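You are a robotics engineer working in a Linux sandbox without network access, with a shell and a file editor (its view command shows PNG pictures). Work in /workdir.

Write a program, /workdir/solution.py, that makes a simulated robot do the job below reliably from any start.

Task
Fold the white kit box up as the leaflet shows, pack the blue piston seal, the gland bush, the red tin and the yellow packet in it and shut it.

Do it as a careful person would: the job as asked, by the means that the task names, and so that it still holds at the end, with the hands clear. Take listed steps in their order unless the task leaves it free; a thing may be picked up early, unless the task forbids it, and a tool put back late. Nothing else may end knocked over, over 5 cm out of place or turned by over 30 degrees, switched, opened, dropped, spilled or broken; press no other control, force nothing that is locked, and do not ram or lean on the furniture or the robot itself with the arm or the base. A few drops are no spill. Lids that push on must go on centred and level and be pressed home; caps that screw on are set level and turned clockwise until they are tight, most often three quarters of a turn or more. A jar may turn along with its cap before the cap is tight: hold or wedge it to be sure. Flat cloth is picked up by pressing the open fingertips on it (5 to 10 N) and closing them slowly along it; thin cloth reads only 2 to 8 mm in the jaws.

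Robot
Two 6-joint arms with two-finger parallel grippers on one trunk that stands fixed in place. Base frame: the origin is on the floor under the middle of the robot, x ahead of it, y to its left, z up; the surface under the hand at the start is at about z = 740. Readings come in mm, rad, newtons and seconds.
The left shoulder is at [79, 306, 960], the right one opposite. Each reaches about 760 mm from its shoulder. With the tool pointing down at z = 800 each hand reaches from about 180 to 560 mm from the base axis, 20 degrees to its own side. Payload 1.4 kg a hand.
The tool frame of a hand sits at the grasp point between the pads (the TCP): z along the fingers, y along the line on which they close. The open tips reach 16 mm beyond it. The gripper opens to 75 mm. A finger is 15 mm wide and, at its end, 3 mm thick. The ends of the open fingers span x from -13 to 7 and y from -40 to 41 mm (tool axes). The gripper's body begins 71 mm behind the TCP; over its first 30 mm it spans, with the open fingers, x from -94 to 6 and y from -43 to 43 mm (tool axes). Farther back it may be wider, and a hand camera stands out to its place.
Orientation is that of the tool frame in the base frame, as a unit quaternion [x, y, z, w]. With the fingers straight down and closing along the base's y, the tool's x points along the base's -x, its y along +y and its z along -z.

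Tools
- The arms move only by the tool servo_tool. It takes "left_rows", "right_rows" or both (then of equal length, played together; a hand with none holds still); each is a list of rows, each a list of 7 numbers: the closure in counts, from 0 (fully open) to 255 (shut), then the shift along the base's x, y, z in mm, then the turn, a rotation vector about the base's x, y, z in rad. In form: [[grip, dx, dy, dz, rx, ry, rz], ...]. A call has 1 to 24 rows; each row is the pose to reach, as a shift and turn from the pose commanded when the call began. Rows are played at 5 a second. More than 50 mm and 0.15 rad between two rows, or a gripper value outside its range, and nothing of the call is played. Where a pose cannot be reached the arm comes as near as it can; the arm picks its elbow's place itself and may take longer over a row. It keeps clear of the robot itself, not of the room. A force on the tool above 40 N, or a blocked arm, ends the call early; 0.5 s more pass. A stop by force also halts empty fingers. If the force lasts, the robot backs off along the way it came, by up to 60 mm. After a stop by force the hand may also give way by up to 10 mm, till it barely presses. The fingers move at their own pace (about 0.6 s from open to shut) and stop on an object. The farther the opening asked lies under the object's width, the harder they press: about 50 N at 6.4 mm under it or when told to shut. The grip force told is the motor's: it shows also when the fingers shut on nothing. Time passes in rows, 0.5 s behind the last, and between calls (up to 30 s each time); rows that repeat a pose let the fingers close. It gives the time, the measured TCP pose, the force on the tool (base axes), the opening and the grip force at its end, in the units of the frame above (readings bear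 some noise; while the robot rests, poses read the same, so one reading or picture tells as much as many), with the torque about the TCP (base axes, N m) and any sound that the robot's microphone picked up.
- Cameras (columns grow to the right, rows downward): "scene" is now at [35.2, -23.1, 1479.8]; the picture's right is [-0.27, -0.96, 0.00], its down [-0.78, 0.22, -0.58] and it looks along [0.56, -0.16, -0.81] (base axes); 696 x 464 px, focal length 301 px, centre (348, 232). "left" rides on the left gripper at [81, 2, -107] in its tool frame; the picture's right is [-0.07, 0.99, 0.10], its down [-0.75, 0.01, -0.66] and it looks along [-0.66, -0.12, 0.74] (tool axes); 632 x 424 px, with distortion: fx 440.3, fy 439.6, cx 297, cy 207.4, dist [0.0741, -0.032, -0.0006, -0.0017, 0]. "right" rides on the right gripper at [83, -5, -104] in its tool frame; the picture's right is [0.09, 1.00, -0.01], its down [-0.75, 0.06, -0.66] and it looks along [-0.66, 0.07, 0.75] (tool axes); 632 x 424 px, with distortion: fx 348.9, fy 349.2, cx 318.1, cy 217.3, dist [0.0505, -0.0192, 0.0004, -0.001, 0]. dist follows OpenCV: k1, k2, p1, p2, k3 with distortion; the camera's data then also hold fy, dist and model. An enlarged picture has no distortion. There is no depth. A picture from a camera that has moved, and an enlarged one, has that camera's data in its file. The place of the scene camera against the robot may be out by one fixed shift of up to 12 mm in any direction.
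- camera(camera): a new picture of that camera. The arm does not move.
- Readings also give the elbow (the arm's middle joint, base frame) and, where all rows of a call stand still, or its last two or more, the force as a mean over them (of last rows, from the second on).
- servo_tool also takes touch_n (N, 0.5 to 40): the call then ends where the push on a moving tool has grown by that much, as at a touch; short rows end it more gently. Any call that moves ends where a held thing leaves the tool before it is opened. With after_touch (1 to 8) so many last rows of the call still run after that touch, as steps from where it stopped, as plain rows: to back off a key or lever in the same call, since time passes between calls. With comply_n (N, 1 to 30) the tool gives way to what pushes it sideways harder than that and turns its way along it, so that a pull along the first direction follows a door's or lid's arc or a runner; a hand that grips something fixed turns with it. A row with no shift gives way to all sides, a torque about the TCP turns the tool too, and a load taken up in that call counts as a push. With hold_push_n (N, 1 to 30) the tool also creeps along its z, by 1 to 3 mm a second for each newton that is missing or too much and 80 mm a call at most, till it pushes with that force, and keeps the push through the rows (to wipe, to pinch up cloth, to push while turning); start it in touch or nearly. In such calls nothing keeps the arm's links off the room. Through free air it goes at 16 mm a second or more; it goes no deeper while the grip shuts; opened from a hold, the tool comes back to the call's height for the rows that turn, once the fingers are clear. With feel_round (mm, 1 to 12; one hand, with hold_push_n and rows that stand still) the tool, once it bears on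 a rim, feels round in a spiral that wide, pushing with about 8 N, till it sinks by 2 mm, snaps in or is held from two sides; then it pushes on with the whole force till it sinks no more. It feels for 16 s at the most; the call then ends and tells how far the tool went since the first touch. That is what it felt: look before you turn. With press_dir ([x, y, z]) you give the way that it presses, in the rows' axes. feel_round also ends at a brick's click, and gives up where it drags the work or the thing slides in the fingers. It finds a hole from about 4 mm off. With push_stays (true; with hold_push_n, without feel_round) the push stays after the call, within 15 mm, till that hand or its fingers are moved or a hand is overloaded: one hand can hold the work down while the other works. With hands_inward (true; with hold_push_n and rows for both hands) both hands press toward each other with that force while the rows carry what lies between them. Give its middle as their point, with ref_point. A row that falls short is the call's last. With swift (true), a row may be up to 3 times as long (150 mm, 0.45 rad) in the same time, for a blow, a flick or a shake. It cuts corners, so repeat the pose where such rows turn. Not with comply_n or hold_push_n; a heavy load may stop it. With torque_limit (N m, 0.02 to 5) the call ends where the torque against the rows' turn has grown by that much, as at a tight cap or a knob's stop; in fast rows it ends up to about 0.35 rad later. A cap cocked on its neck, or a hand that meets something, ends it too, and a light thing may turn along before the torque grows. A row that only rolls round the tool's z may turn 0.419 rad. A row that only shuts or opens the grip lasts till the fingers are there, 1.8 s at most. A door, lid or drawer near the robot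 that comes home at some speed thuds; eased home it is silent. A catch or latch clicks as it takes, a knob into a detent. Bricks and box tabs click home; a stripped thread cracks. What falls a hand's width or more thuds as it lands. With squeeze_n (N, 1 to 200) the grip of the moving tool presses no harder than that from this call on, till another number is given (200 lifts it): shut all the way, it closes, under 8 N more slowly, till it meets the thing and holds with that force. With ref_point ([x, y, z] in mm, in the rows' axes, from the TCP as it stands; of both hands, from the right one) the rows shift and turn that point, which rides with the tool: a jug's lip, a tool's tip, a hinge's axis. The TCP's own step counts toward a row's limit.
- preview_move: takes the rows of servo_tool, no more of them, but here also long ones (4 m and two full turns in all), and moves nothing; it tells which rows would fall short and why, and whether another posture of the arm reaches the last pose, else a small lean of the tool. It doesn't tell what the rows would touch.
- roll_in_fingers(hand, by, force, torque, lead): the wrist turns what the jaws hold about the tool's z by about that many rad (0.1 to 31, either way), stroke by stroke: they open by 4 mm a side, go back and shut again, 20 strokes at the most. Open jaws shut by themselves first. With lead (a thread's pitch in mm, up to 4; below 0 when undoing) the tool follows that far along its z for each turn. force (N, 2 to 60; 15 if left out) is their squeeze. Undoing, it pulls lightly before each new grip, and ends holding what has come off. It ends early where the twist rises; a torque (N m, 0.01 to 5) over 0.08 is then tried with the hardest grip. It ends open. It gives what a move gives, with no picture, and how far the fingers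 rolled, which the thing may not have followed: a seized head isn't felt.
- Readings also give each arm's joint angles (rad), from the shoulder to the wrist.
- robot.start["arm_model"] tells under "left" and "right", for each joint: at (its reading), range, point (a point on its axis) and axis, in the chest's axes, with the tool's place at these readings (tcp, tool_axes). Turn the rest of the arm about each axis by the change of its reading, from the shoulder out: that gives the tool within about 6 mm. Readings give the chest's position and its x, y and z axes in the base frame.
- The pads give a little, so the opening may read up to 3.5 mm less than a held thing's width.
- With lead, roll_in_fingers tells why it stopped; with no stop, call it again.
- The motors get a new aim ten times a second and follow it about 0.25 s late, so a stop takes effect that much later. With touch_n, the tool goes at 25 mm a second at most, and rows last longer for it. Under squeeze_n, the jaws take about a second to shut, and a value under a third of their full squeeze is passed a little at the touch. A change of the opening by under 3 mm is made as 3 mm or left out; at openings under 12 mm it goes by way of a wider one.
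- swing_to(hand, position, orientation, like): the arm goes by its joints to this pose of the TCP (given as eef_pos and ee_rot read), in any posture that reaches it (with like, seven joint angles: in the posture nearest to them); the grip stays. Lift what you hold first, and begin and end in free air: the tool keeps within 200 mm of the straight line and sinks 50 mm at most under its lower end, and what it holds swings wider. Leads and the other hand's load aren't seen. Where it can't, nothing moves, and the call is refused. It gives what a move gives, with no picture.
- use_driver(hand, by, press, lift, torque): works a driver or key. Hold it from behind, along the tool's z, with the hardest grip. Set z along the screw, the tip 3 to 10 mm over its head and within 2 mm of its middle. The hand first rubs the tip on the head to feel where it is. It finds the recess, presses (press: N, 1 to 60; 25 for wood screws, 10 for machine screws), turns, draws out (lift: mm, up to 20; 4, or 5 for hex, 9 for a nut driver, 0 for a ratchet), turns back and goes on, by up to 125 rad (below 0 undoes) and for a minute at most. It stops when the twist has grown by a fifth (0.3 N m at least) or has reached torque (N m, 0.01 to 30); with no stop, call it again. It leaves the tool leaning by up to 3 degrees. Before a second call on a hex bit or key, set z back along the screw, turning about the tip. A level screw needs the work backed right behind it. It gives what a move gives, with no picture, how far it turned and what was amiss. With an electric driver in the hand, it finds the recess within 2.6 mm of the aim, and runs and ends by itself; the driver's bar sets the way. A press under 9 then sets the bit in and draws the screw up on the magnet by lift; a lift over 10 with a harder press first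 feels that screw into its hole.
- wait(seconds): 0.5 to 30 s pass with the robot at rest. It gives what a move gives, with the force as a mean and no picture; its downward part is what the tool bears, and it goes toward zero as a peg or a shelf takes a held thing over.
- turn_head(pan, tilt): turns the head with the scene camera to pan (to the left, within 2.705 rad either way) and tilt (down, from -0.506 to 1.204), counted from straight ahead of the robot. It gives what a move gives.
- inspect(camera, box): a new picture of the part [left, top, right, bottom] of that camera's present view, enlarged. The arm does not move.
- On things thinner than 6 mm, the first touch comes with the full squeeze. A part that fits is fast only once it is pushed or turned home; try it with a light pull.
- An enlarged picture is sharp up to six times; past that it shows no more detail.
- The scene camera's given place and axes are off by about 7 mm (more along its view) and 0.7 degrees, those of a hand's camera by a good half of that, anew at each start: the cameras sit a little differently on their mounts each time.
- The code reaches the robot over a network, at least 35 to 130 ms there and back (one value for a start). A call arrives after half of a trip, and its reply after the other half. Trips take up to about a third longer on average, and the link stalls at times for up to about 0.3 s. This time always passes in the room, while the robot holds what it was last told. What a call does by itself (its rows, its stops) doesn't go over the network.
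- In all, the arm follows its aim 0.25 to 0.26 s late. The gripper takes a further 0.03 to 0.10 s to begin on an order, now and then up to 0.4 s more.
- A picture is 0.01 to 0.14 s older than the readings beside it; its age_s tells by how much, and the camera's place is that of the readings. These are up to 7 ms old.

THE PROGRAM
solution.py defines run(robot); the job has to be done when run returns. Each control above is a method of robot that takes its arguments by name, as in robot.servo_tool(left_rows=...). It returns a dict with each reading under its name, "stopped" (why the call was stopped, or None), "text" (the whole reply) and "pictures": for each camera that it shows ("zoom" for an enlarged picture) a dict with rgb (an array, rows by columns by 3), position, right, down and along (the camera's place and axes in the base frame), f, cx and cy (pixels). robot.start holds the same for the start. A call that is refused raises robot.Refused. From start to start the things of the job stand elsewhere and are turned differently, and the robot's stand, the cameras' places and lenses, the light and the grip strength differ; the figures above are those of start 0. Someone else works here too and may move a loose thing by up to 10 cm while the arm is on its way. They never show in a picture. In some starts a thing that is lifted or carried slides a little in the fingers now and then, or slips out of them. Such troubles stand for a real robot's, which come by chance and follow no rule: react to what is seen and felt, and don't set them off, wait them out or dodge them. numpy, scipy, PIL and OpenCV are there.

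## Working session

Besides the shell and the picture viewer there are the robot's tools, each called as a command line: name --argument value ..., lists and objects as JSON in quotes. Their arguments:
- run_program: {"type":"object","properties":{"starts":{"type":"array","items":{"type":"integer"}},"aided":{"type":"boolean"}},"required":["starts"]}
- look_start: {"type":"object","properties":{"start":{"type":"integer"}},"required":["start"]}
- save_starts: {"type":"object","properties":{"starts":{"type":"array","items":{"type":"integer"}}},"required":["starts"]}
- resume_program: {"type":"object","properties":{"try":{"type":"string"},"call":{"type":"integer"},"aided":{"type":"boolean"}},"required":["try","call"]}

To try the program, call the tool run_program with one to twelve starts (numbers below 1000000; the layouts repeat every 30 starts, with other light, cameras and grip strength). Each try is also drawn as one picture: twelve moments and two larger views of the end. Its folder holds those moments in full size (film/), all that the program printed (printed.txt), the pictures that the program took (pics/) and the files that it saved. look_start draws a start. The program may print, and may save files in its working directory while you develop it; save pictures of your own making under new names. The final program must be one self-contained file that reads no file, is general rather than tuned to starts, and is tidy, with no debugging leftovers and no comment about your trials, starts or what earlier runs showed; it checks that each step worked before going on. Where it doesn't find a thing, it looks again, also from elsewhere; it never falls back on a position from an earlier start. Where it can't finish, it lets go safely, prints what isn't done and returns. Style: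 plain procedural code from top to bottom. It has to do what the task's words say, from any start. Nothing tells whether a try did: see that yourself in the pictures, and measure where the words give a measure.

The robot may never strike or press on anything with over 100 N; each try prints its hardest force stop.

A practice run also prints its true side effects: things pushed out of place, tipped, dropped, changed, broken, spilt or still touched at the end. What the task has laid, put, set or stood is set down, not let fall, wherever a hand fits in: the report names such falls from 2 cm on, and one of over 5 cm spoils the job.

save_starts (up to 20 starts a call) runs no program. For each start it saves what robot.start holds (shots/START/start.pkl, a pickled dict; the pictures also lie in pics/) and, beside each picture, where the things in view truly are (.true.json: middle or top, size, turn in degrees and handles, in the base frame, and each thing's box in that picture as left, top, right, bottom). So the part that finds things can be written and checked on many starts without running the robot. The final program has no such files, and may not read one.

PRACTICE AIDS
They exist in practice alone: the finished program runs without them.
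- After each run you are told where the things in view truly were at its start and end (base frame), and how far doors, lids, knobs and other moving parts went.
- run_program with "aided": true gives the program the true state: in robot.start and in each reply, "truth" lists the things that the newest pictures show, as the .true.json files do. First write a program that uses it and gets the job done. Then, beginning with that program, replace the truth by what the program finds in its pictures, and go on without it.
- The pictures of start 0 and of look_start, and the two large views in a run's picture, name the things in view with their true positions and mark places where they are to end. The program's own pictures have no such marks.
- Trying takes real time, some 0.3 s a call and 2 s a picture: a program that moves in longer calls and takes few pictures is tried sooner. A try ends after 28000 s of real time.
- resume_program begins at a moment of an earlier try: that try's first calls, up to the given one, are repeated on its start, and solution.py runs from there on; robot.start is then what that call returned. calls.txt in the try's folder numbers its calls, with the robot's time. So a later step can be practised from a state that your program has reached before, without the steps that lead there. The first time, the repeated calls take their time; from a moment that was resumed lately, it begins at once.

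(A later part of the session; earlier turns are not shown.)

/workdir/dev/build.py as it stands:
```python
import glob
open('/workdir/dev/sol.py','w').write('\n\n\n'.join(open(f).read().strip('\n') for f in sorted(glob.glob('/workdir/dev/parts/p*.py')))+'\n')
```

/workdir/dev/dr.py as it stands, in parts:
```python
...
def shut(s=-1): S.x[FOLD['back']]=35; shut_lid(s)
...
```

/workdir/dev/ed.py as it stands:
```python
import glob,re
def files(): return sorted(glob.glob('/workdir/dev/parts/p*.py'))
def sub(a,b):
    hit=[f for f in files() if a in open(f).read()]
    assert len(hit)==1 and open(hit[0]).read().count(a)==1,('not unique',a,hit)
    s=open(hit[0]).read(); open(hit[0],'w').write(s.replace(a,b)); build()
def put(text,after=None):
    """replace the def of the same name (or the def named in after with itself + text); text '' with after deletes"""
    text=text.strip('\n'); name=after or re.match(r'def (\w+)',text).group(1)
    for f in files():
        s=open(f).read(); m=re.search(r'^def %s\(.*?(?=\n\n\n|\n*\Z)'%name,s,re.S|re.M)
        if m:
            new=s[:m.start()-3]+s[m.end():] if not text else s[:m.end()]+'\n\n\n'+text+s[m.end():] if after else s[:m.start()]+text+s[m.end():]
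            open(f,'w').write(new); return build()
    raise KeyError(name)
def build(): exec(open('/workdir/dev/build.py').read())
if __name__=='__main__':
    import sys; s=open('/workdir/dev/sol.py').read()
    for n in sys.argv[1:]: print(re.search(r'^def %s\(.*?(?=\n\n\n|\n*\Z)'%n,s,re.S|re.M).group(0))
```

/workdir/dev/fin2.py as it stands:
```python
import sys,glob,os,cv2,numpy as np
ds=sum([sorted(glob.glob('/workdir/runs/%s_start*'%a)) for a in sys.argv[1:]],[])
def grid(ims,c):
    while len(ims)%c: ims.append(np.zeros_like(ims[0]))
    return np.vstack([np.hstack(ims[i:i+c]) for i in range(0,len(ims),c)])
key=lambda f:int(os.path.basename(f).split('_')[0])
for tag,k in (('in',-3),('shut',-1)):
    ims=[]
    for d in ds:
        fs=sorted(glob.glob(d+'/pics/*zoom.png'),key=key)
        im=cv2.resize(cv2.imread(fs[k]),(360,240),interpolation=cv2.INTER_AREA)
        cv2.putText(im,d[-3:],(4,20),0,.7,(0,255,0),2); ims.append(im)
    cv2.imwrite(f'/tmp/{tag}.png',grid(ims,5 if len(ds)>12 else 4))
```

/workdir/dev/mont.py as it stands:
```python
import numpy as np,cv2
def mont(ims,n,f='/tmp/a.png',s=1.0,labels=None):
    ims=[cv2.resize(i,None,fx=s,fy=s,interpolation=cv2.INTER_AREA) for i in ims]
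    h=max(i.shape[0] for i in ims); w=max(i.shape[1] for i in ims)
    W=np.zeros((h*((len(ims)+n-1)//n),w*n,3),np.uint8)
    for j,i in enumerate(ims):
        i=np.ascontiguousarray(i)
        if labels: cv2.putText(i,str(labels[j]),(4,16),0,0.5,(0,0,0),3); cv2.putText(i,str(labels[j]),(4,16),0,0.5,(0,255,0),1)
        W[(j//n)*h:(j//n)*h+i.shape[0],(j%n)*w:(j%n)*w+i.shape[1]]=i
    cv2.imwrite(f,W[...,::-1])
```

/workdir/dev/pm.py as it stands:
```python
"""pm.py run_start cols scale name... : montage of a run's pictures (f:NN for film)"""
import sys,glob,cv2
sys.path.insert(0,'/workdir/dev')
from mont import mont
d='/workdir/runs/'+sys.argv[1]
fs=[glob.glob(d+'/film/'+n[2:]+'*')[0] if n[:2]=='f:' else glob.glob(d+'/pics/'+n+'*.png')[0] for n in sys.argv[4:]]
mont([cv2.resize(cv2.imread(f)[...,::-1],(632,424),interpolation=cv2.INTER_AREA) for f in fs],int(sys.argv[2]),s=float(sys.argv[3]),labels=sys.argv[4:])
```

run_program --starts '[243,239,240,241,242,244,245,247,248,249,250,251]'

```text
start 243: the program ran to its end; ended at 949 s after 1030 calls; force stops 0; side effects: none; picture: runs/152_start243/film.png
truly, at the start (base frame, mm): white kit box middle [428.0, -78.0, 732.0], turned -111.0 degrees; blue piston seal middle [380.0, -400.0, 739.0], turned 100.0 degrees; white kit box inside top [429.0, -78.0, 733.0], turned -111.0 degrees; gland bush middle [646.0, 59.0, 740.0], turned -36.0 degrees; red tin middle [365.0, -248.0, 739.0], turned 91.0 degrees; yellow packet middle [439.0, 130.0, 739.0], turned -179.0 degrees; white kit box right side middle [388.0, -179.0, 732.0], turned to 0.0 degrees (shut 90.0, open 0.0); white kit box right front ear middle [296.0, -144.0, 732.0], turned to -0.0 degrees (shut 90.0, open 0.0); white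 kit box right back ear middle [478.0, -214.0, 732.0], turned to 0.0 degrees (shut 90.0, open 0.0); white kit box front wall middle [337.0, -43.0, 732.0], turned to -0.0 degrees (shut 90.0, open 0.0); white kit box wall top middle [313.0, -33.0, 732.0], turned to -0.0 degrees (shut 90.0, open 0.0); white kit box inner wall middle [289.0, -24.0, 732.0], turned to -0.0 degrees (shut 90.0, open 0.0); white kit box back wall middle [518.0, -112.0, 732.0], turned to -0.0 degrees (shut 90.0, open 0.0); white kit box right lid wing middle [570.0, -239.0, 732.0], turned to 0.0 degrees (shut 90.0, open 0.0); white kit box left side middle [467.0, 24.0, 732.0], turned to 0.0 degrees (shut 90.0, open 0.0); white kit box lid middle [603.0, -145.0, 732.0], turned to 0.0 degrees (shut 90.0, open 0.0)
truly, at the end (base frame, mm): white kit box middle [261.0, -60.0, 732.0], turned -94.0 degrees; white kit box right lid wing middle [258.0, -141.0, 766.0], turned to 94.8 degrees (shut 90.0, open 0.0); white kit box right side middle [254.0, -146.0, 755.0], turned to 90.1 degrees (shut 90.0, open 0.0)
truly, parts that move: white kit box right side turns from 90 (shut) to 0 (open) degrees: 0 at the start, 0 to 160.7 on the way, 90.1 at the end; white kit box right front ear turns from 90 (shut) to 0 (open) degrees: -0 at the start, -77.8 to 172 on the way, 89.6 at the end; white kit box right back ear turns from 90 (shut) to 0 (open) degrees: 0 at the start, -77.8 to 172 on the way, 89.4 at the end; white kit box front wall turns from 90 (shut) to 0 (open) degrees: -0 at the start, -0 to 90.6 on the way, 89.3 at the end; white kit box wall top turns from 90 (shut) to 0 (open) degrees: -0 at the start, -0 to 97.9 on the way, 88.7 at the end; white kit box inner wall turns from 90 (shut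) to 0 (open) degrees: -0 at the start, -1.9 to 108.9 on the way, 90.4 at the end; white kit box back wall turns from 90 (shut) to 0 (open) degrees: -0 at the start, -1.2 to 90.5 on the way, 86.8 at the end; white kit box right lid wing turns from 90 (shut) to 0 (open) degrees: 0 at the start, -0.1 to 172 on the way, 94.8 at the end
shut_lid: the flap gives way
shut_lid: the flap gives way
Gave up because the lid does not stay shut. Not done: shut the box.

start 239: the program ran to its end; ended at 964 s after 1104 calls; force stops 0; side effects: none; picture: runs/152_start239/film.png
truly, at the start (base frame, mm): white kit box middle [344.0, 98.0, 737.0], turned -95.0 degrees; blue piston seal middle [433.0, -125.0, 744.0], turned 14.0 degrees; white kit box inside top [345.0, 98.0, 738.0], turned -95.0 degrees; gland bush middle [354.0, 290.0, 744.0], turned 128.0 degrees; red tin middle [433.0, 451.0, 744.0], turned -1.0 degrees; yellow packet middle [329.0, -226.0, 744.0], turned -88.0 degrees; white kit box left side middle [354.0, 206.0, 737.0], turned to 0.0 degrees (shut 90.0, open 0.0); white kit box right side middle [334.0, -11.0, 737.0], turned to 0.0 degrees (shut 90.0, open 0.0); white kit box left front ear middle [255.0, 215.0, 737.0], turned to -0.0 degrees (shut 90.0, open 0.0); white kit box right back ear middle [429.0, -19.0, 737.0], turned to 0.0 degrees (shut 90.0, open 0.0); white kit box right front ear middle [235.0, -2.0, 737.0], turned to -0.0 degrees (shut 90.0, open 0.0); white kit box left back ear middle [449.0, 197.0, 737.0], turned to 0.0 degrees (shut 90.0, open 0.0); white kit box front wall middle [247.0, 107.0, 737.0], turned to -0.0 degrees (shut 90.0, open 0.0); white kit box wall top middle [222.0, 109.0, 737.0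], turned to -0.0 degrees (shut 90.0, open 0.0); white kit box inner wall middle [196.0, 111.0, 737.0], turned to 0.0 degrees (shut 90.0, open 0.0); white kit box back wall middle [440.0, 89.0, 737.0], turned to -0.0 degrees (shut 90.0, open 0.0)
truly, at the end (base frame, mm): white kit box middle [350.0, -24.0, 737.0], turned -91.0 degrees; white kit box inside top [352.0, -24.0, 738.0], turned -91.0 degrees
truly, parts that move: white kit box left side turns from 90 (shut) to 0 (open) degrees: 0 at the start, 0 to 160.8 on the way, 89.7 at the end; white kit box right side turns from 90 (shut) to 0 (open) degrees: 0 at the start, 0 to 161 on the way, 90.9 at the end; white kit box left front ear turns from 90 (shut) to 0 (open) degrees: -0 at the start, -78.3 to 172 on the way, 89.6 at the end; white kit box right back ear turns from 90 (shut) to 0 (open) degrees: 0 at the start, -78.8 to 172 on the way, 89.4 at the end; white kit box right front ear turns from 90 (shut) to 0 (open) degrees: -0 at the start, -78.9 to 172 on the way, 89.6 at the end; white kit box left back ear turns from 90 (shut) to 0 (open) degrees: 0 at the start, -78.2 to 172 on the way, 89.4 at the end; white kit box front wall turns from 90 (shut) to 0 (open) degrees: -0 at the start, -0 to 91.3 on the way, 89.4 at the end; white kit box wall top turns from 90 (shut) to 0 (open) degrees: -0 at the start, -4.9 to 99 on the way, 81.8 at the end
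carry_in: the gland bush is not in the jaws
The box is folded, packed and shut.

start 240: the program ran to its end; ended at 906 s after 956 calls; force stops 0; side effects: none; picture: runs/152_start240/film.png
truly, at the start (base frame, mm): white kit box middle [483.0, -205.0, 741.0], turned 46.0 degrees; blue piston seal middle [273.0, -408.0, 748.0], turned 144.0 degrees; white kit box inside top [481.0, -204.0, 743.0], turned 46.0 degrees; gland bush middle [595.0, 189.0, 749.0], turned 157.0 degrees; red tin middle [376.0, 134.0, 749.0], turned -165.0 degrees; yellow packet middle [263.0, -309.0, 750.0], turned -35.0 degrees; white kit box left back ear middle [338.0, -216.0, 741.0], turned to 0.0 degrees (shut 90.0, open 0.0); white kit box left side middle [406.0, -283.0, 741.0], turned to 0.0 degrees (shut 90.0, open 0.0); white kit box left lid wing middle [277.0, -142.0, 741.0], turned to 0.0 degrees (shut 90.0, open 0.0); white kit box back wall middle [413.0, -137.0, 741.0], turned to -0.0 degrees (shut 90.0, open 0.0); white kit box lid middle [348.0, -73.0, 741.0], turned to 0.0 degrees (shut 90.0, open 0.0); white kit box left front ear middle [478.0, -352.0, 741.0], turned to -0.0 degrees (shut 90.0, open 0.0); white kit box lid flap middle [286.0, -13.0, 741.0], turned to 0.0 degrees (shut 90.0, open 0.0); white kit box front wall middle [552.0, -272.0, 741.0], turned to -0.0 degrees (shut 90.0, open 0.0); white kit box right back ear middle [490.0, -60.0, 741.0], turned to 0.0 degrees (shut 90.0, open 0.0); white kit box wall top middle [570.0, -291.0, 741.0], turned to -0.0 degrees (shut 90.0, open 0.0)
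truly, at the end (base frame, mm): white kit box middle [341.0, -39.0, 741.0], turned -89.0 degrees; white kit box inside top [343.0, -39.0, 743.0], turned -89.0 degrees
truly, parts that move: white kit box left back ear turns from 90 (shut) to 0 (open) degrees: 0 at the start, -78.9 to 172 on the way, 89.4 at the end; white kit box left side turns from 90 (shut) to 0 (open) degrees: 0 at the start, 0 to 161.2 on the way, 90.5 at the end; white kit box left lid wing turns from 90 (shut) to 0 (open) degrees: 0 at the start, 0 to 172 on the way, 96.1 at the end; white kit box back wall turns from 90 (shut) to 0 (open) degrees: -0 at the start, -1.2 to 90.5 on the way, 90.5 at the end; white kit box lid turns from 90 (shut) to 0 (open) degrees: 0 at the start, -0.8 to 95.4 on the way, 95.3 at the end; white kit box left front ear turns from 90 (shut) to 0 (open) degrees: -0 at the start, -78.9 to 172 on the way, 89.6 at the end; white kit box lid flap turns from 90 (shut) to 0 (open) degrees: 0 at the start, -0.4 to 123.1 on the way, 84.3 at the end; white kit box front wall turns from 90 (shut) to 0 (open) degrees: -0 at the start, -0 to 90.6 on the way, 89.4 at the end
The box is folded, packed and shut.

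start 241: the program ran to its end; ended at 922 s after 1029 calls; force stops 0; side effects: none; picture: runs/152_start241/film.png
truly, at the start (base frame, mm): white kit box middle [375.0, 127.0, 735.0], turned -125.0 degrees; blue piston seal middle [511.0, -131.0, 742.0], turned 153.0 degrees; white kit box inside top [376.0, 126.0, 737.0], turned -125.0 degrees; gland bush middle [295.0, -61.0, 743.0], turned 22.0 degrees; red tin middle [409.0, 330.0, 743.0], turned -101.0 degrees; yellow packet middle [342.0, 415.0, 743.0], turned -92.0 degrees; white kit box right side middle [312.0, 37.0, 735.0], turned to 0.0 degrees (shut 90.0, open 0.0); white kit box left front ear middle [356.0, 273.0, 735.0], turned to -0.0 degrees (shut 90.0, open 0.0); white kit box wall top middle [275.0, 197.0, 735.0], turned to -0.0 degrees (shut 90.0, open 0.0); white kit box right back ear middle [391.0, -18.0, 735.0], turned to 0.0 degrees (shut 90.0, open 0.0); white kit box inner wall middle [254.0, 212.0, 735.0], turned to 0.0 degrees (shut 90.0, open 0.0); white kit box front wall middle [296.0, 182.0, 735.0], turned to -0.0 degrees (shut 90.0, open 0.0); white kit box right front ear middle [231.0, 94.0, 735.0], turned to -0.0 degrees (shut 90.0, open 0.0); white kit box left side middle [438.0, 216.0, 735.0], turned to 0.0 degrees (shut 90.0, open 0.0); white kit box right lid wing middle [475.0, -64.0, 735.0], turned to 0.0 degrees (shut 90.0, open 0.0); white kit box back wall middle [454.0, 71.0, 735.0], turned to -0.0 degrees (shut 90.0, open 0.0)
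truly, at the end (base frame, mm): white kit box middle [340.0, -42.0, 735.0], turned -86.0 degrees; white kit box inside top [342.0, -42.0, 737.0], turned -86.0 degrees
truly, parts that move: white kit box right side turns from 90 (shut) to 0 (open) degrees: 0 at the start, 0 to 161.2 on the way, 90.2 at the end; white kit box left front ear turns from 90 (shut) to 0 (open) degrees: -0 at the start, -78.9 to 172 on the way, 89.6 at the end; white kit box wall top turns from 90 (shut) to 0 (open) degrees: -0 at the start, -0.1 to 98.4 on the way, 84.1 at the end; white kit box right back ear turns from 90 (shut) to 0 (open) degrees: 0 at the start, -78.9 to 172 on the way, 89.4 at the end; white kit box inner wall turns from 90 (shut) to 0 (open) degrees: 0 at the start, -8 to 110 on the way, 94.9 at the end; white kit box front wall turns from 90 (shut) to 0 (open) degrees: -0 at the start, -0 to 90.9 on the way, 89.4 at the end; white kit box right front ear turns from 90 (shut) to 0 (open) degrees: -0 at the start, -78.9 to 172 on the way, 89.6 at the end; white kit box left side turns from 90 (shut) to 0 (open) degrees: 0 at the start, -0.1 to 161.3 on the way, 90.4 at the end
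The box is folded, packed and shut.

start 242: the program ran to its end; ended at 756 s after 782 calls; force stops 0; side effects: none; picture: runs/152_start242/film.png
truly, at the start (base frame, mm): white kit box middle [435.0, 24.0, 741.0], turned -105.0 degrees; blue piston seal middle [628.0, -249.0, 748.0], turned -105.0 degrees; white kit box inside top [437.0, 23.0, 742.0], turned -105.0 degrees; gland bush middle [371.0, 238.0, 749.0], turned -74.0 degrees; red tin middle [526.0, 227.0, 748.0], turned -72.0 degrees; yellow packet middle [407.0, -253.0, 748.0], turned -59.0 degrees; white kit box right front ear middle [311.0, -56.0, 741.0], turned to -0.0 degrees (shut 90.0, open 0.0); white kit box right side middle [406.0, -82.0, 741.0], turned to 0.0 degrees (shut 90.0, open 0.0); white kit box front wall middle [342.0, 49.0, 741.0], turned to -0.0 degrees (shut 90.0, open 0.0); white kit box right back ear middle [499.0, -107.0, 741.0], turned to 0.0 degrees (shut 90.0, open 0.0); white kit box wall top middle [317.0, 56.0, 741.0], turned to -0.0 degrees (shut 90.0, open 0.0); white kit box inner wall middle [292.0, 62.0, 741.0], turned to 0.0 degrees (shut 90.0, open 0.0); white kit box back wall middle [528.0, -2.0, 741.0], turned to -0.0 degrees (shut 90.0, open 0.0); white kit box right lid wing middle [594.0, -122.0, 741.0], turned to 0.0 degrees (shut 90.0, open 0.0); white kit box left front ear middle [368.0, 155.0, 741.0], turned to -0.0 degrees (shut 90.0, open 0.0); white kit box left side middle [464.0, 129.0, 741.0], turned to 0.0 degrees (shut 90.0, open 0.0)
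truly, at the end (base frame, mm): white kit box middle [340.0, -10.0, 741.0], turned -89.0 degrees; white kit box inside top [342.0, -10.0, 742.0], turned -89.0 degrees
truly, parts that move: white kit box right front ear turns from 90 (shut) to 0 (open) degrees: -0 at the start, -78.5 to 172 on the way, 89.6 at the end; white kit box right side turns from 90 (shut) to 0 (open) degrees: 0 at the start, 0 to 160.9 on the way, 90.1 at the end; white kit box front wall turns from 90 (shut) to 0 (open) degrees: -0 at the start, -0 to 90.6 on the way, 89.4 at the end; white kit box right back ear turns from 90 (shut) to 0 (open) degrees: 0 at the start, -78.5 to 172 on the way, 89.4 at the end; white kit box wall top turns from 90 (shut) to 0 (open) degrees: -0 at the start, -0 to 97.7 on the way, 86 at the end; white kit box inner wall turns from 90 (shut) to 0 (open) degrees: 0 at the start, -4.6 to 110 on the way, 93.4 at the end; white kit box back wall turns from 90 (shut) to 0 (open) degrees: -0 at the start, -0.9 to 90.5 on the way, 89.9 at the end; white kit box right lid wing turns from 90 (shut) to 0 (open) degrees: 0 at the start, -1.5 to 172 on the way, 93.7 at the end
The box is folded, packed and shut.

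start 244: the program ran to its end; ended at 1078 s after 1093 calls; force stops 0; side effects: none; picture: runs/152_start244/film.png
truly, at the start (base frame, mm): white kit box middle [497.0, 154.0, 745.0], turned 73.0 degrees; blue piston seal middle [431.0, -16.0, 753.0], turned -36.0 degrees; white kit box inside top [495.0, 155.0, 747.0], turned 73.0 degrees; gland bush middle [471.0, 398.0, 753.0], turned -109.0 degrees; red tin middle [373.0, 420.0, 753.0], turned 175.0 degrees; yellow packet middle [388.0, -164.0, 753.0], turned -157.0 degrees; white kit box left lid wing middle [285.0, 117.0, 745.0], turned to 0.0 degrees (shut 90.0, open 0.0); white kit box left back ear middle [372.0, 79.0, 745.0], turned to 0.0 degrees (shut 90.0, open 0.0); white kit box left side middle [464.0, 50.0, 745.0], turned to 0.0 degrees (shut 90.0, open 0.0); white kit box lid middle [317.0, 211.0, 745.0], turned to 0.0 degrees (shut 90.0, open 0.0); white kit box back wall middle [404.0, 183.0, 745.0], turned to -0.0 degrees (shut 90.0, open 0.0); white kit box lid flap middle [234.0, 237.0, 745.0], turned to 0.0 degrees (shut 90.0, open 0.0); white kit box right lid wing middle [344.0, 306.0, 745.0], turned to 0.0 degrees (shut 90.0, open 0.0); white kit box left front ear middle [559.0, 21.0, 745.0], turned to -0.0 degrees (shut 90.0, open 0.0); white kit box right back ear middle [438.0, 287.0, 745.0], turned to 0.0 degrees (shut 90.0, open 0.0); white kit box front wall middle [589.0, 125.0, 745.0], turned to -0.0 degrees (shut 90.0, open 0.0)
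truly, at the end (base frame, mm): white kit box middle [339.0, 5.0, 745.0], turned -88.0 degrees; white kit box inside top [341.0, 5.0, 747.0], turned -88.0 degrees
truly, parts that move: white kit box left lid wing turns from 90 (shut) to 0 (open) degrees: 0 at the start, 0 to 172 on the way, 94 at the end; white kit box left back ear turns from 90 (shut) to 0 (open) degrees: 0 at the start, -78.6 to 172 on the way, 89.4 at the end; white kit box left side turns from 90 (shut) to 0 (open) degrees: 0 at the start, 0 to 161 on the way, 91 at the end; white kit box lid turns from 90 (shut) to 0 (open) degrees: 0 at the start, -0.8 to 94.6 on the way, 94.6 at the end; white kit box back wall turns from 90 (shut) to 0 (open) degrees: -0 at the start, -0.9 to 90.5 on the way, 89.2 at the end; white kit box lid flap turns from 90 (shut) to 0 (open) degrees: 0 at the start, -1.4 to 124.5 on the way, 85 at the end; white kit box right lid wing turns from 90 (shut) to 0 (open) degrees: 0 at the start, -0.9 to 172 on the way, 93.5 at the end; white kit box left front ear turns from 90 (shut) to 0 (open) degrees: -0 at the start, -78.6 to 172 on the way, 89.6 at the end
lift_side: stopped in row 1 (left hand): the arm was blocked; the commanded pose is now the measured one
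The box is folded, packed and shut.

start 245: the program ran to its end; ended at 834 s after 883 calls; force stops 0; side effects: none; picture: runs/152_start245/film.png
truly, at the start (base frame, mm): white kit box middle [364.0, -9.0, 742.0], turned -87.0 degrees; blue piston seal middle [398.0, -228.0, 748.0], turned -38.0 degrees; white kit box inside top [365.0, -9.0, 743.0], turned -87.0 degrees; gland bush middle [378.0, 236.0, 749.0], turned 70.0 degrees; red tin middle [339.0, -319.0, 749.0], turned -112.0 degrees; yellow packet middle [260.0, 240.0, 750.0], turned 56.0 degrees; white kit box left side middle [359.0, 100.0, 742.0], turned to 0.0 degrees (shut 90.0, open 0.0); white kit box left front ear middle [260.0, 96.0, 742.0], turned to -0.0 degrees (shut 90.0, open 0.0); white kit box right front ear middle [270.0, -122.0, 742.0], turned to -0.0 degrees (shut 90.0, open 0.0); white kit box front wall middle [267.0, -13.0, 742.0], turned to -0.0 degrees (shut 90.0, open 0.0); white kit box right side middle [369.0, -118.0, 742.0], turned to 0.0 degrees (shut 90.0, open 0.0); white kit box wall top middle [241.0, -14.0, 742.0], turned to -0.0 degrees (shut 90.0, open 0.0); white kit box left back ear middle [455.0, 104.0, 742.0], turned to 0.0 degrees (shut 90.0, open 0.0); white kit box inner wall middle [216.0, -15.0, 742.0], turned to 0.0 degrees (shut 90.0, open 0.0); white kit box back wall middle [460.0, -4.0, 742.0], turned to -0.0 degrees (shut 90.0, open 0.0); white kit box right back ear middle [465.0, -113.0, 742.0], turned to 0.0 degrees (shut 90.0, open 0.0)
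truly, at the end (base frame, mm): white kit box middle [338.0, -82.0, 742.0], turned -89.0 degrees; white kit box inside top [340.0, -81.0, 743.0], turned -89.0 degrees; white kit box right side middle [339.0, -168.0, 764.0], turned to 90.4 degrees (shut 90.0, open 0.0); leaflet middle [627.0, 431.0, 873.0], turned -72.0 degrees; white kit box right lid wing middle [343.0, -162.0, 768.0], turned to 94.3 degrees (shut 90.0, open 0.0)
truly, parts that move: white kit box left side turns from 90 (shut) to 0 (open) degrees: 0 at the start, 0 to 161 on the way, 90.3 at the end; white kit box left front ear turns from 90 (shut) to 0 (open) degrees: -0 at the start, -78.8 to 172 on the way, 89.6 at the end; white kit box right front ear turns from 90 (shut) to 0 (open) degrees: -0 at the start, -78.9 to 172 on the way, 89.6 at the end; white kit box front wall turns from 90 (shut) to 0 (open) degrees: -0 at the start, -0 to 90.8 on the way, 89.4 at the end; white kit box right side turns from 90 (shut) to 0 (open) degrees: 0 at the start, 0 to 161.1 on the way, 90.4 at the end; white kit box wall top turns from 90 (shut) to 0 (open) degrees: -0 at the start, -0 to 98.1 on the way, 83.1 at the end; white kit box left back ear turns from 90 (shut) to 0 (open) degrees: 0 at the start, -78.7 to 172 on the way, 89.4 at the end; white kit box inner wall turns from 90 (shut) to 0 (open) degrees: 0 at the start, -2.9 to 109.6 on the way, 95.9 at the end
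The box is folded, packed and shut.

start 247: the program ran to its end; ended at 837 s after 905 calls; force stops 0; side effects: none; picture: runs/152_start247/film.png
truly, at the start (base frame, mm): white kit box middle [395.0, 98.0, 736.0], turned -67.0 degrees; blue piston seal middle [466.0, 350.0, 743.0], turned -120.0 degrees; white kit box inside top [396.0, 99.0, 738.0], turned -67.0 degrees; gland bush middle [522.0, -118.0, 744.0], turned 108.0 degrees; red tin middle [441.0, -296.0, 744.0], turned -18.0 degrees; yellow packet middle [288.0, 335.0, 743.0], turned -64.0 degrees; white kit box right front ear middle [345.0, -41.0, 736.0], turned to -0.0 degrees (shut 90.0, open 0.0); white kit box wall top middle [281.0, 51.0, 736.0], turned to -0.0 degrees (shut 90.0, open 0.0); white kit box inner wall middle [258.0, 41.0, 736.0], turned to 0.0 degrees (shut 90.0, open 0.0); white kit box front wall middle [305.0, 61.0, 736.0], turned to -0.0 degrees (shut 90.0, open 0.0); white kit box right side middle [437.0, -3.0, 736.0], turned to 0.0 degrees (shut 90.0, open 0.0); white kit box left side middle [352.0, 199.0, 736.0], turned to 0.0 degrees (shut 90.0, open 0.0); white kit box left front ear middle [261.0, 160.0, 736.0], turned to -0.0 degrees (shut 90.0, open 0.0); white kit box left back ear middle [441.0, 236.0, 736.0], turned to 0.0 degrees (shut 90.0, open 0.0); white kit box right back ear middle [525.0, 35.0, 736.0], turned to 0.0 degrees (shut 90.0, open 0.0); white kit box back wall middle [484.0, 135.0, 736.0], turned to -0.0 degrees (shut 90.0, open 0.0)
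truly, at the end (base frame, mm): white kit box middle [337.0, 2.0, 736.0], turned -91.0 degrees; white kit box inside top [338.0, 2.0, 738.0], turned -91.0 degrees
truly, parts that move: white kit box right front ear turns from 90 (shut) to 0 (open) degrees: -0 at the start, -78.9 to 172 on the way, 89.6 at the end; white kit box wall top turns from 90 (shut) to 0 (open) degrees: -0 at the start, -0 to 98.6 on the way, 84.1 at the end; white kit box inner wall turns from 90 (shut) to 0 (open) degrees: 0 at the start, -5.9 to 109.3 on the way, 94.9 at the end; white kit box front wall turns from 90 (shut) to 0 (open) degrees: -0 at the start, -0 to 90.6 on the way, 89.4 at the end; white kit box right side turns from 90 (shut) to 0 (open) degrees: 0 at the start, 0 to 161.2 on the way, 90 at the end; white kit box left side turns from 90 (shut) to 0 (open) degrees: 0 at the start, 0 to 160.7 on the way, 91.6 at the end; white kit box left front ear turns from 90 (shut) to 0 (open) degrees: -0 at the start, -77.6 to 172 on the way, 89.6 at the end; white kit box left back ear turns from 90 (shut) to 0 (open) degrees: 0 at the start, -77.5 to 172 on the way, 89.5 at the end
carry_in: the gland bush is not in the jaws
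The box is folded, packed and shut.

start 248: the program ran to its end; ended at 811 s after 873 calls; force stops 0; side effects: none; picture: runs/152_start248/film.png
truly, at the start (base frame, mm): white kit box middle [431.0, -131.0, 741.0], turned -125.0 degrees; blue piston seal middle [392.0, -398.0, 748.0], turned -106.0 degrees; white kit box inside top [432.0, -132.0, 743.0], turned -125.0 degrees; gland bush middle [601.0, 164.0, 749.0], turned -126.0 degrees; red tin middle [261.0, -395.0, 748.0], turned -157.0 degrees; yellow packet middle [437.0, 134.0, 749.0], turned 112.0 degrees; white kit box right side middle [368.0, -220.0, 741.0], turned to 0.0 degrees (shut 90.0, open 0.0); white kit box right front ear middle [287.0, -162.0, 741.0], turned to -0.0 degrees (shut 90.0, open 0.0); white kit box right back ear middle [446.0, -275.0, 741.0], turned to 0.0 degrees (shut 90.0, open 0.0); white kit box front wall middle [352.0, -75.0, 741.0], turned to -0.0 degrees (shut 90.0, open 0.0); white kit box wall top middle [331.0, -60.0, 741.0], turned to -0.0 degrees (shut 90.0, open 0.0); white kit box inner wall middle [310.0, -45.0, 741.0], turned to 0.0 degrees (shut 90.0, open 0.0); white kit box back wall middle [510.0, -186.0, 741.0], turned to -0.0 degrees (shut 90.0, open 0.0); white kit box right lid wing middle [530.0, -322.0, 741.0], turned to 0.0 degrees (shut 90.0, open 0.0); white kit box left side middle [494.0, -41.0, 741.0], turned to 0.0 degrees (shut 90.0, open 0.0); white kit box lid middle [585.0, -239.0, 741.0], turned to 0.0 degrees (shut 90.0, open 0.0)
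truly, at the end (base frame, mm): white kit box middle [342.0, -61.0, 741.0], turned -88.0 degrees; white kit box inside top [344.0, -61.0, 743.0], turned -88.0 degrees; white kit box right side middle [346.0, -147.0, 764.0], turned to 90.6 degrees (shut 90.0, open 0.0)
truly, parts that move: white kit box right side turns from 90 (shut) to 0 (open) degrees: 0 at the start, 0 to 161.3 on the way, 90.6 at the end; white kit box right front ear turns from 90 (shut) to 0 (open) degrees: -0 at the start, -78.9 to 172 on the way, 89.6 at the end; white kit box right back ear turns from 90 (shut) to 0 (open) degrees: 0 at the start, -78.9 to 172 on the way, 89.4 at the end; white kit box front wall turns from 90 (shut) to 0 (open) degrees: -0 at the start, -0 to 90.5 on the way, 89.4 at the end; white kit box wall top turns from 90 (shut) to 0 (open) degrees: -0 at the start, -0 to 98.2 on the way, 84.7 at the end; white kit box inner wall turns from 90 (shut) to 0 (open) degrees: 0 at the start, -7.1 to 109.3 on the way, 94.4 at the end; white kit box back wall turns from 90 (shut) to 0 (open) degrees: -0 at the start, -1.1 to 90.5 on the way, 88.5 at the end; white kit box right lid wing turns from 90 (shut) to 0 (open) degrees: 0 at the start, 0 to 172 on the way, 93.9 at the end
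The box is folded, packed and shut.

start 249: the program ran to its end; ended at 810 s after 901 calls; force stops 0; side effects: none; picture: runs/152_start249/film.png
truly, at the start (base frame, mm): white kit box middle [419.0, 44.0, 732.0], turned -111.0 degrees; blue piston seal middle [437.0, 294.0, 738.0], turned 130.0 degrees; white kit box inside top [421.0, 44.0, 733.0], turned -111.0 degrees; gland bush middle [467.0, 411.0, 739.0], turned -11.0 degrees; red tin middle [279.0, -161.0, 739.0], turned -141.0 degrees; yellow packet middle [423.0, -193.0, 740.0], turned -115.0 degrees; white kit box right side middle [379.0, -57.0, 732.0], turned to 0.0 degrees (shut 90.0, open 0.0); white kit box right front ear middle [287.0, -21.0, 732.0], turned to -0.0 degrees (shut 90.0, open 0.0); white kit box left front ear middle [366.0, 182.0, 732.0], turned to -0.0 degrees (shut 90.0, open 0.0); white kit box right back ear middle [469.0, -92.0, 732.0], turned to 0.0 degrees (shut 90.0, open 0.0); white kit box front wall middle [329.0, 80.0, 732.0], turned to -0.0 degrees (shut 90.0, open 0.0); white kit box left side middle [459.0, 146.0, 732.0], turned to 0.0 degrees (shut 90.0, open 0.0); white kit box wall top middle [305.0, 89.0, 732.0], turned to -0.0 degrees (shut 90.0, open 0.0); white kit box inner wall middle [281.0, 98.0, 732.0], turned to 0.0 degrees (shut 90.0, open 0.0); white kit box back wall middle [509.0, 9.0, 732.0], turned to -0.0 degrees (shut 90.0, open 0.0); white kit box right lid wing middle [561.0, -118.0, 732.0], turned to 0.0 degrees (shut 90.0, open 0.0)
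truly, at the end (base frame, mm): white kit box middle [338.0, 5.0, 732.0], turned -90.0 degrees; white kit box inside top [339.0, 5.0, 733.0], turned -90.0 degrees
truly, parts that move: white kit box right side turns from 90 (shut) to 0 (open) degrees: 0 at the start, 0 to 161.3 on the way, 90 at the end; white kit box right front ear turns from 90 (shut) to 0 (open) degrees: -0 at the start, -78.9 to 172 on the way, 89.6 at the end; white kit box left front ear turns from 90 (shut) to 0 (open) degrees: -0 at the start, -78.1 to 172 on the way, 89.6 at the end; white kit box right back ear turns from 90 (shut) to 0 (open) degrees: 0 at the start, -78.9 to 172 on the way, 89.4 at the end; white kit box front wall turns from 90 (shut) to 0 (open) degrees: -0 at the start, -0 to 90.6 on the way, 89.4 at the end; white kit box left side turns from 90 (shut) to 0 (open) degrees: 0 at the start, 0 to 160.8 on the way, 91 at the end; white kit box wall top turns from 90 (shut) to 0 (open) degrees: -0 at the start, -0 to 98.5 on the way, 86.8 at the end; white kit box inner wall turns from 90 (shut) to 0 (open) degrees: 0 at the start, -6.3 to 109.7 on the way, 93.7 at the end
The box is folded, packed and shut.

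start 250: the program ran to its end; ended at 819 s after 865 calls; force stops 0; side effects: none; picture: runs/152_start250/film.png
truly, at the start (base frame, mm): white kit box middle [329.0, 61.0, 735.0], turned -87.0 degrees; blue piston seal middle [423.0, 333.0, 743.0], turned 120.0 degrees; white kit box inside top [331.0, 62.0, 736.0], turned -87.0 degrees; gland bush middle [264.0, 235.0, 742.0], turned 155.0 degrees; red tin middle [439.0, -266.0, 743.0], turned 148.0 degrees; yellow packet middle [643.0, -187.0, 743.0], turned -12.0 degrees; white kit box left side middle [323.0, 170.0, 735.0], turned to 0.0 degrees (shut 90.0, open 0.0); white kit box left back ear middle [419.0, 176.0, 735.0], turned to 0.0 degrees (shut 90.0, open 0.0); white kit box left front ear middle [224.0, 165.0, 735.0], turned to -0.0 degrees (shut 90.0, open 0.0); white kit box back wall middle [426.0, 67.0, 735.0], turned to -0.0 degrees (shut 90.0, open 0.0); white kit box left lid wing middle [514.0, 171.0, 735.0], turned to 0.0 degrees (shut 90.0, open 0.0); white kit box front wall middle [232.0, 56.0, 735.0], turned to -0.0 degrees (shut 90.0, open 0.0); white kit box wall top middle [206.0, 55.0, 735.0], turned to -0.0 degrees (shut 90.0, open 0.0); white kit box lid middle [517.0, 72.0, 735.0], turned to -0.0 degrees (shut 90.0, open 0.0); white kit box inner wall middle [181.0, 53.0, 735.0], turned to -0.0 degrees (shut 90.0, open 0.0); white kit box right side middle [335.0, -48.0, 735.0], turned to 0.0 degrees (shut 90.0, open 0.0)
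truly, at the end (base frame, mm): white kit box middle [347.0, 9.0, 735.0], turned -89.0 degrees; white kit box inside top [349.0, 9.0, 736.0], turned -89.0 degrees
truly, parts that move: white kit box left side turns from 90 (shut) to 0 (open) degrees: 0 at the start, 0 to 161.2 on the way, 91.3 at the end; white kit box left back ear turns from 90 (shut) to 0 (open) degrees: 0 at the start, -78.9 to 172 on the way, 89.4 at the end; white kit box left front ear turns from 90 (shut) to 0 (open) degrees: -0 at the start, -78.9 to 172 on the way, 89.6 at the end; white kit box back wall turns from 90 (shut) to 0 (open) degrees: -0 at the start, -1.2 to 90.5 on the way, 89 at the end; white kit box left lid wing turns from 90 (shut) to 0 (open) degrees: 0 at the start, 0 to 172 on the way, 94 at the end; white kit box front wall turns from 90 (shut) to 0 (open) degrees: -0 at the start, -0 to 90.6 on the way, 89.4 at the end; white kit box wall top turns from 90 (shut) to 0 (open) degrees: -0 at the start, -0 to 98.1 on the way, 85.4 at the end; white kit box lid turns from 90 (shut) to 0 (open) degrees: -0 at the start, -1.1 to 94.2 on the way, 94.2 at the end
carry_in: the blue piston seal is not in the jaws
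The box is folded, packed and shut.

start 251: the program ran to its end; ended at 927 s after 1094 calls; force stops 0; side effects: none; picture: runs/152_start251/film.png
truly, at the start (base frame, mm): white kit box middle [448.0, -66.0, 750.0], turned -123.0 degrees; blue piston seal middle [576.0, 135.0, 756.0], turned -129.0 degrees; white kit box inside top [449.0, -67.0, 752.0], turned -123.0 degrees; gland bush middle [542.0, 288.0, 758.0], turned 174.0 degrees; red tin middle [295.0, -173.0, 758.0], turned -42.0 degrees; yellow packet middle [344.0, -364.0, 757.0], turned -32.0 degrees; white kit box right front ear middle [306.0, -105.0, 750.0], turned to -0.0 degrees (shut 90.0, open 0.0); white kit box right side middle [389.0, -158.0, 750.0], turned to 0.0 degrees (shut 90.0, open 0.0); white kit box inner wall middle [323.0, 13.0, 750.0], turned to 0.0 degrees (shut 90.0, open 0.0); white kit box left front ear middle [423.0, 79.0, 750.0], turned to -0.0 degrees (shut 90.0, open 0.0); white kit box wall top middle [345.0, 0.0, 750.0], turned to -0.0 degrees (shut 90.0, open 0.0); white kit box front wall middle [366.0, -14.0, 750.0], turned to -0.0 degrees (shut 90.0, open 0.0); white kit box right back ear middle [470.0, -210.0, 750.0], turned to 0.0 degrees (shut 90.0, open 0.0); white kit box left side middle [507.0, 26.0, 750.0], turned to 0.0 degrees (shut 90.0, open 0.0); white kit box back wall middle [529.0, -118.0, 750.0], turned to -0.0 degrees (shut 90.0, open 0.0); white kit box right lid wing middle [556.0, -253.0, 750.0], turned to 0.0 degrees (shut 90.0, open 0.0)
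truly, at the end (base frame, mm): white kit box middle [343.0, -38.0, 750.0], turned -88.0 degrees; white kit box inside top [345.0, -38.0, 752.0], turned -88.0 degrees
truly, parts that move: white kit box right front ear turns from 90 (shut) to 0 (open) degrees: -0 at the start, -78.9 to 172 on the way, 89.6 at the end; white kit box right side turns from 90 (shut) to 0 (open) degrees: 0 at the start, 0 to 161.1 on the way, 90.1 at the end; white kit box inner wall turns from 90 (shut) to 0 (open) degrees: 0 at the start, -7.8 to 108.9 on the way, 94 at the end; white kit box left front ear turns from 90 (shut) to 0 (open) degrees: -0 at the start, -78.9 to 172 on the way, 89.6 at the end; white kit box wall top turns from 90 (shut) to 0 (open) degrees: -0 at the start, -0.3 to 97.7 on the way, 85.1 at the end; white kit box front wall turns from 90 (shut) to 0 (open) degrees: -0 at the start, -0 to 90.6 on the way, 89.4 at the end; white kit box right back ear turns from 90 (shut) to 0 (open) degrees: 0 at the start, -78.9 to 172 on the way, 89.4 at the end; white kit box left side turns from 90 (shut) to 0 (open) degrees: 0 at the start, 0 to 161.3 on the way, 91.6 at the end
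carry_in: the red tin is not in the jaws
The box is folded, packed and shut.
```

```bash
cd /workdir; python3 dev/fin2.py 152 && python3 - <<'EOF'
import cv2,numpy as np
a,b=cv2.imread('/tmp/in.png'),cv2.imread('/tmp/shut.png')
cv2.imwrite('/tmp/b.png',cv2.resize(np.vstack([a,b]),None,fx=.8,fy=.8,interpolation=cv2.INTER_AREA))
EOF
ls runs/152_start243/pics | grep png | sort -n | tail -22 | tr '\n' ' '; python3 dev/ed.py shut_lid twist_flap | cut -c1-130; grep -n "the lid does not stay shut" -B22 solution.py | cut -d- -f2- | cut -c1-130
```

```text
861_right.png 883_zoom.png 902_zoom.png 903_zoom.png 912_left.png 931_zoom.png 955_zoom.png 956_zoom.png 957_left.png 958_right.png 1014_zoom.png 1015_left.png 1016_right.png 1040_zoom.png 1041_left.png 1042_right.png 1043_zoom.png 1044_left.png 1045_right.png 1068_zoom.png 1069_left.png 1070_right.png def shut_lid(s):
    """Bend the flap under against the other hand, lower it behind the front wall and press the lid home."""
    def against_stop(lid, y, lean, opening, push):
        """Gives how much nearer to each other the hands have come than they were aimed."""
        move({s: [at_corner(s, 90, lid, y, lean, opening, push)], -s: [(stop, R, 0, along(0, -push[0], 0))]}, speed=6)
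        return (tip_now(s) - aim(s)[0] - tip_now(-s) + stop) @ along(0, 1, 0)

    swing_lid_over(s)
    stop, R = at(s * 18, 83, 37), tool([s * sn(42), -.08, -cs(42)], [-s, 0, 0])
    go(-s, *rise(-s, 110), (at(-s * 160, 115, 110), R, 0), (at(-s * 40, 115, 70), R), (at(s * 20, 110, 37), R),
       (stop, R), speed=25)
    for more in range(3):
        against_stop(62, 232, 0, 48, (0, -1.3))
        against_stop(64, 220, 1, 48, (3, -2))
        force = 7 + 1.5 * more
        for lid, lean in [(67, 3), (71, 6), (75, 10), (81, 16)]:
            nearer = against_stop(lid, 208, lean, 48, (force, -3))
            if nearer > 32:
                raise Stuck("the flap gives way")
            force += (10 + 3 * more - nearer) / 4
        if tip_now(s)[2] < aim(s)[0][2] + 7:
            break
    else:
        raise Stuck("the flap does not go in")
    against_stop(81, 212, 12, 48, (0, -2.5))
    against_stop(83, 212, 0, 65, (0, -4))
    for force in (8, 16):
        move({s: [at_corner(s, 90, 90, 212, -3, 65, (0, -force))] * 2, -s: [(stop, R, 0, along(0, -force / 3, 0))]},
             speed=6)
    go(-s, (at(s * 20, 110, 37), R), (at(-s * 160, 115, 150), R))
    go(s, *rise(s, 130))
def twist_flap(s):
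    pin(-s, -s * 32, -15, 20, out=30, ahead=13, turn=70)
    path = [from_side(s, lid_frame(angle("back")), x, 278, 0, 60, dip=25) for x in (140, 100, 45)]
    go(s, (at(s * 160, 100, 190), path[0][1], 60), *path, speed=25)
    go(s, *[from_side(s, lid_frame(back), x, 278, slant, 24, 8, push, dip) for back, x, slant, push, dip in [
        (60, 45, 10, .5, 18), (75, 42, 25, .8, 8), (88, 40, 40, .8, 0), (90, 38, 48, .8, 0)]], speed=15)
    go(s, *[from_side(s, lid_frame(90), 38, 277, 48, 0)] * 3)
    go(s, *[from_side(s, lid_frame(90 - 42 * u, flap=125 * u), 38, 277, 48, 0) for u in np.linspace(0, 1, 9)])
    go(s, *[from_side(s, lid_frame(50, flap=flap), 38, y, 48, opening) for flap, y, opening in [
        (100, 277, 0), (75, 277, 0), (75, 277, 25), (75, 277, 25), (75, 325, 25)]])
    go(s, (aim(s)[0] + along(s * 120, -30, 0), aim(s)[1]), (at(s * 200, 60, 170), tool([-s * .5, 0, -1])))
    for _ in range(6):
        if not attempt(carry_in, name, free_spot(name, taken)):
            clear_view(-1, 1)
            look()
        if see_packed().sum() > taken.sum() + 250:
            return
        find_parts([name])
    raise Stuck(f"the {name} cannot be brought into the box")


def shut_box(s):
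    look(("back", 15, 60), hands=HAND)
    for _ in range(3):
        seen = False
        if attempt(shut_lid, s):
            S.x[FOLD["flap"]] = 86
            move({k: rise(k, 130) + [(at(k * 150, -20, z), tool(-Z, [k, -1, 0]), 75) for z in (130, 50)] for k in HAND})
            seen = fit_box([("back", 60, 100), ("lid", 30, 105)], HAND, [0], 24, 12, 4)
        if not seen:
            look(("back", 25, 95), ("lid", 0, 100), ("flap", 10, 90), hands=HAND)
        if angle("back") + angle("lid") > 178:
            return
2030:    raise Stuck("the lid does not stay shut")
```

View /tmp/b.png

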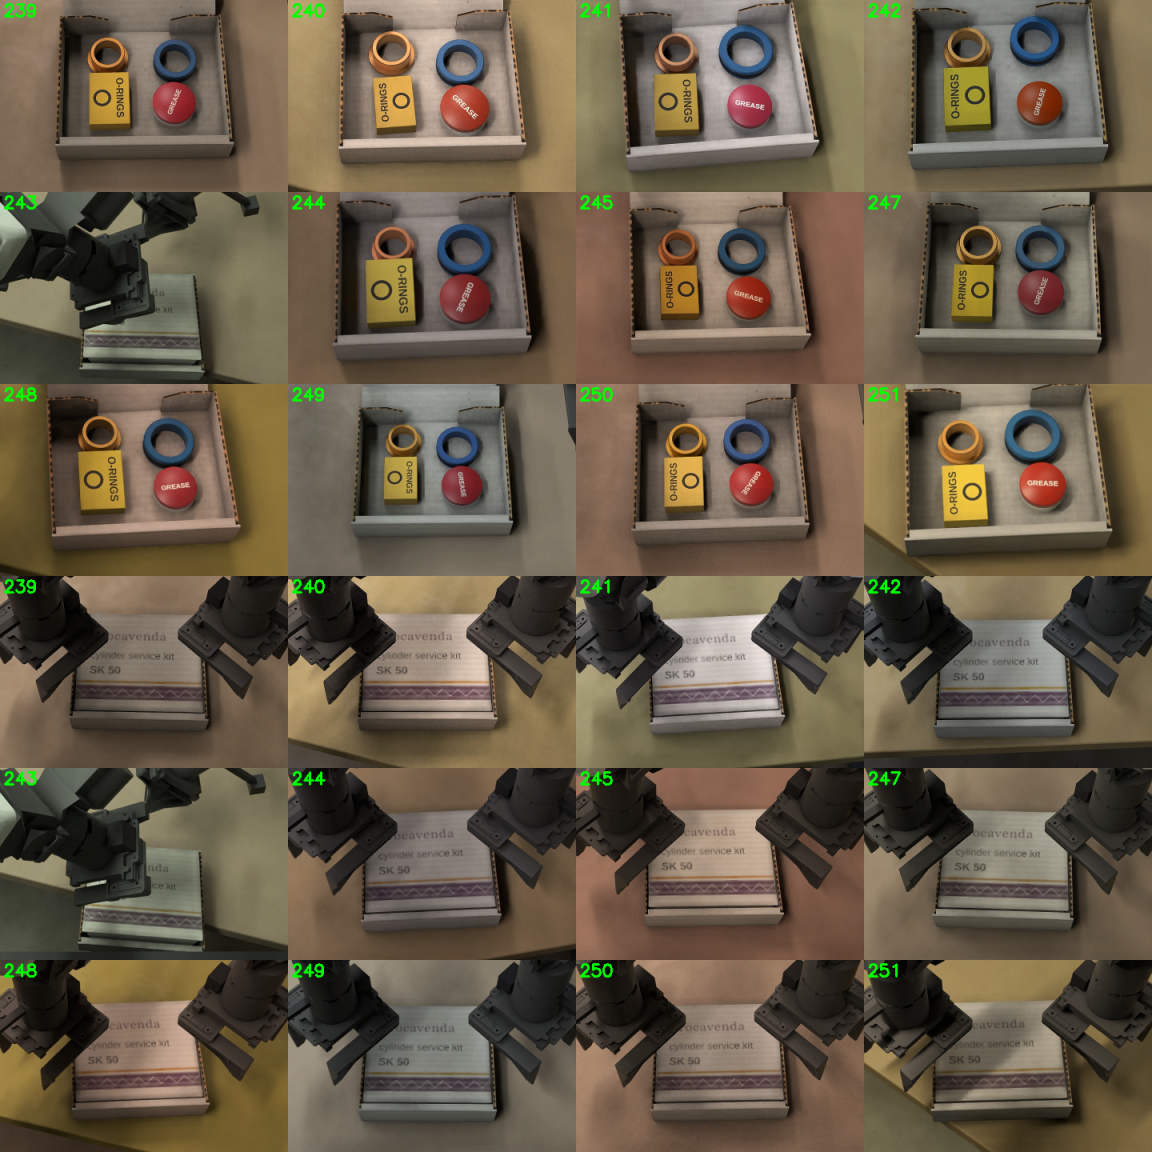

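```bash
cd /workdir && python3 dev/pm.py 152_start243 3 0.8 955_ 956_ 1014_ 1015_ 1016_ 1040_ 1043_ 1068_ 1070_; ls runs/152_start243/film; python3 dev/ed.py swing_lid_over at_corner free_spot | cut -c1-130; grep -n "^SPOTS" -A3 solution.py; tail -130 runs/152_start243/calls.txt | grep -v "preview\|servo" | tr '\n' ';'
```

```text
00_0s.png
01_26s.png
02_74s.png
03_108s.png
04_163s.png
05_225s.png
06_346s.png
07_475s.png
08_588s.png
09_687s.png
10_851s.png
11_949s.png
def swing_lid_over(s):
    """Bring the lid over the tray while the other hand holds that down by a corner."""
    back, lid, R = angle("back"), angle("lid"), tool([s * sn(40), 0, -cs(40)], [s, -.45, 0])
    if back + lid > 130:
        go(s, *rise(s, 150), *[at_corner(s, back, lid, 236, 0, 65, shift=(0, z)) for z in (50, 0)], speed=20)
        return
    go(-s, *rise(-s, 120), (at(-s * 150, -70, 120), R, 0), *[(at(-s * 70, -70, z), R) for z in (90, 58, 47)],
       (at(-s * 70, -70, 47), R, 0, -14 * Z), speed=25)
    go(s, *rise(s, 190), at_corner(s, back, lid, 258, 15, 65, shift=(15, 60)),
       at_corner(s, back, lid, 258, 10, 65, shift=(15, -20)), speed=25)
    for step in [(55, 0, 258, 5, 65, (-.5, 0), (0, -20)), (75, 0, 258, 0, 65, (-.7, 0), (0, -20)),
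                 (90, 3, 236, 0, 65, (-1, 0)), (90, 20, 236, 0, 65, (-1.5, -1.5)), (90, 40, 236, 0, 65, (-.5, -1.5)),
                 (90, 62, 236, 0, 65, (0, -1.3))]:
        if step[0] + step[1] > back + lid:
            go(s, at_corner(s, *step), speed=12)
    go(-s, aim(-s), (at(-s * 90, -70, 70), R), (at(-s * 170, -50, 110), R), speed=20, ramp=5)
def at_corner(s, back, lid, y, lean, opening, push=(0, 0), shift=(0, 0)):
    """A waypoint with open jaws round the corner of lid and flap, one fingertip on the lid at y."""
    R = spin(S.x[2]) @ rot(rad([lean, 0, 0])) @ axes([-s * sn(36), 0, -cs(36)], [s, 0, 0])
    tip = apply(lid_frame(back, lid), [s * 20, y, 0]) + [0, *shift] - opening / 2 * np.array([0, cs(lean), sn(lean)])
    return at(*tip), R, opening, along(0, *push)
def free_spot(name, taken):
    """The part's corner of the tray or, if something has come to lie there, the freest place near a corner."""
    spots = [np.add(spot, (x, y)) for spot in SPOTS.values() for x in (-6, 0, 6) for y in (-6, 0, 6)]
    return min(spots, key=lambda spot: (norm(TRAY[taken] - spot, axis=1) < 26).sum() + norm(spot - SPOTS[name]))
1718:SPOTS = {"blue piston seal": (35, 36), "gland bush": (-34, 38), "red tin": (36, -24), "yellow packet": (-37, -19)}
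1719-TRAY = np.stack(np.meshgrid(np.arange(-76, 77, 1.5), np.arange(-58, 64, 1.5)), -1)
1720-
1721-
903 815.0 s inspect;904 815.1 s inspect;905 815.2 s camera;906 815.3 s camera;961 870.4 s inspect;962 870.5 s camera;963 870.5 s camera;980 893.8 s swing_to;985 897.9 s swing_to;986 898.0 s inspect;987 898.1 s camera;988 898.1 s camera;989 902.2 s inspect;990 902.3 s camera;991 902.4 s camera;1008 926.1 s swing_to;1013 930.3 s swing_to;1014 930.4 s inspect;1015 930.4 s camera;1016 930.5 s camera;1021 938.6 s swing_to;1026 942.5 s swing_to;
```

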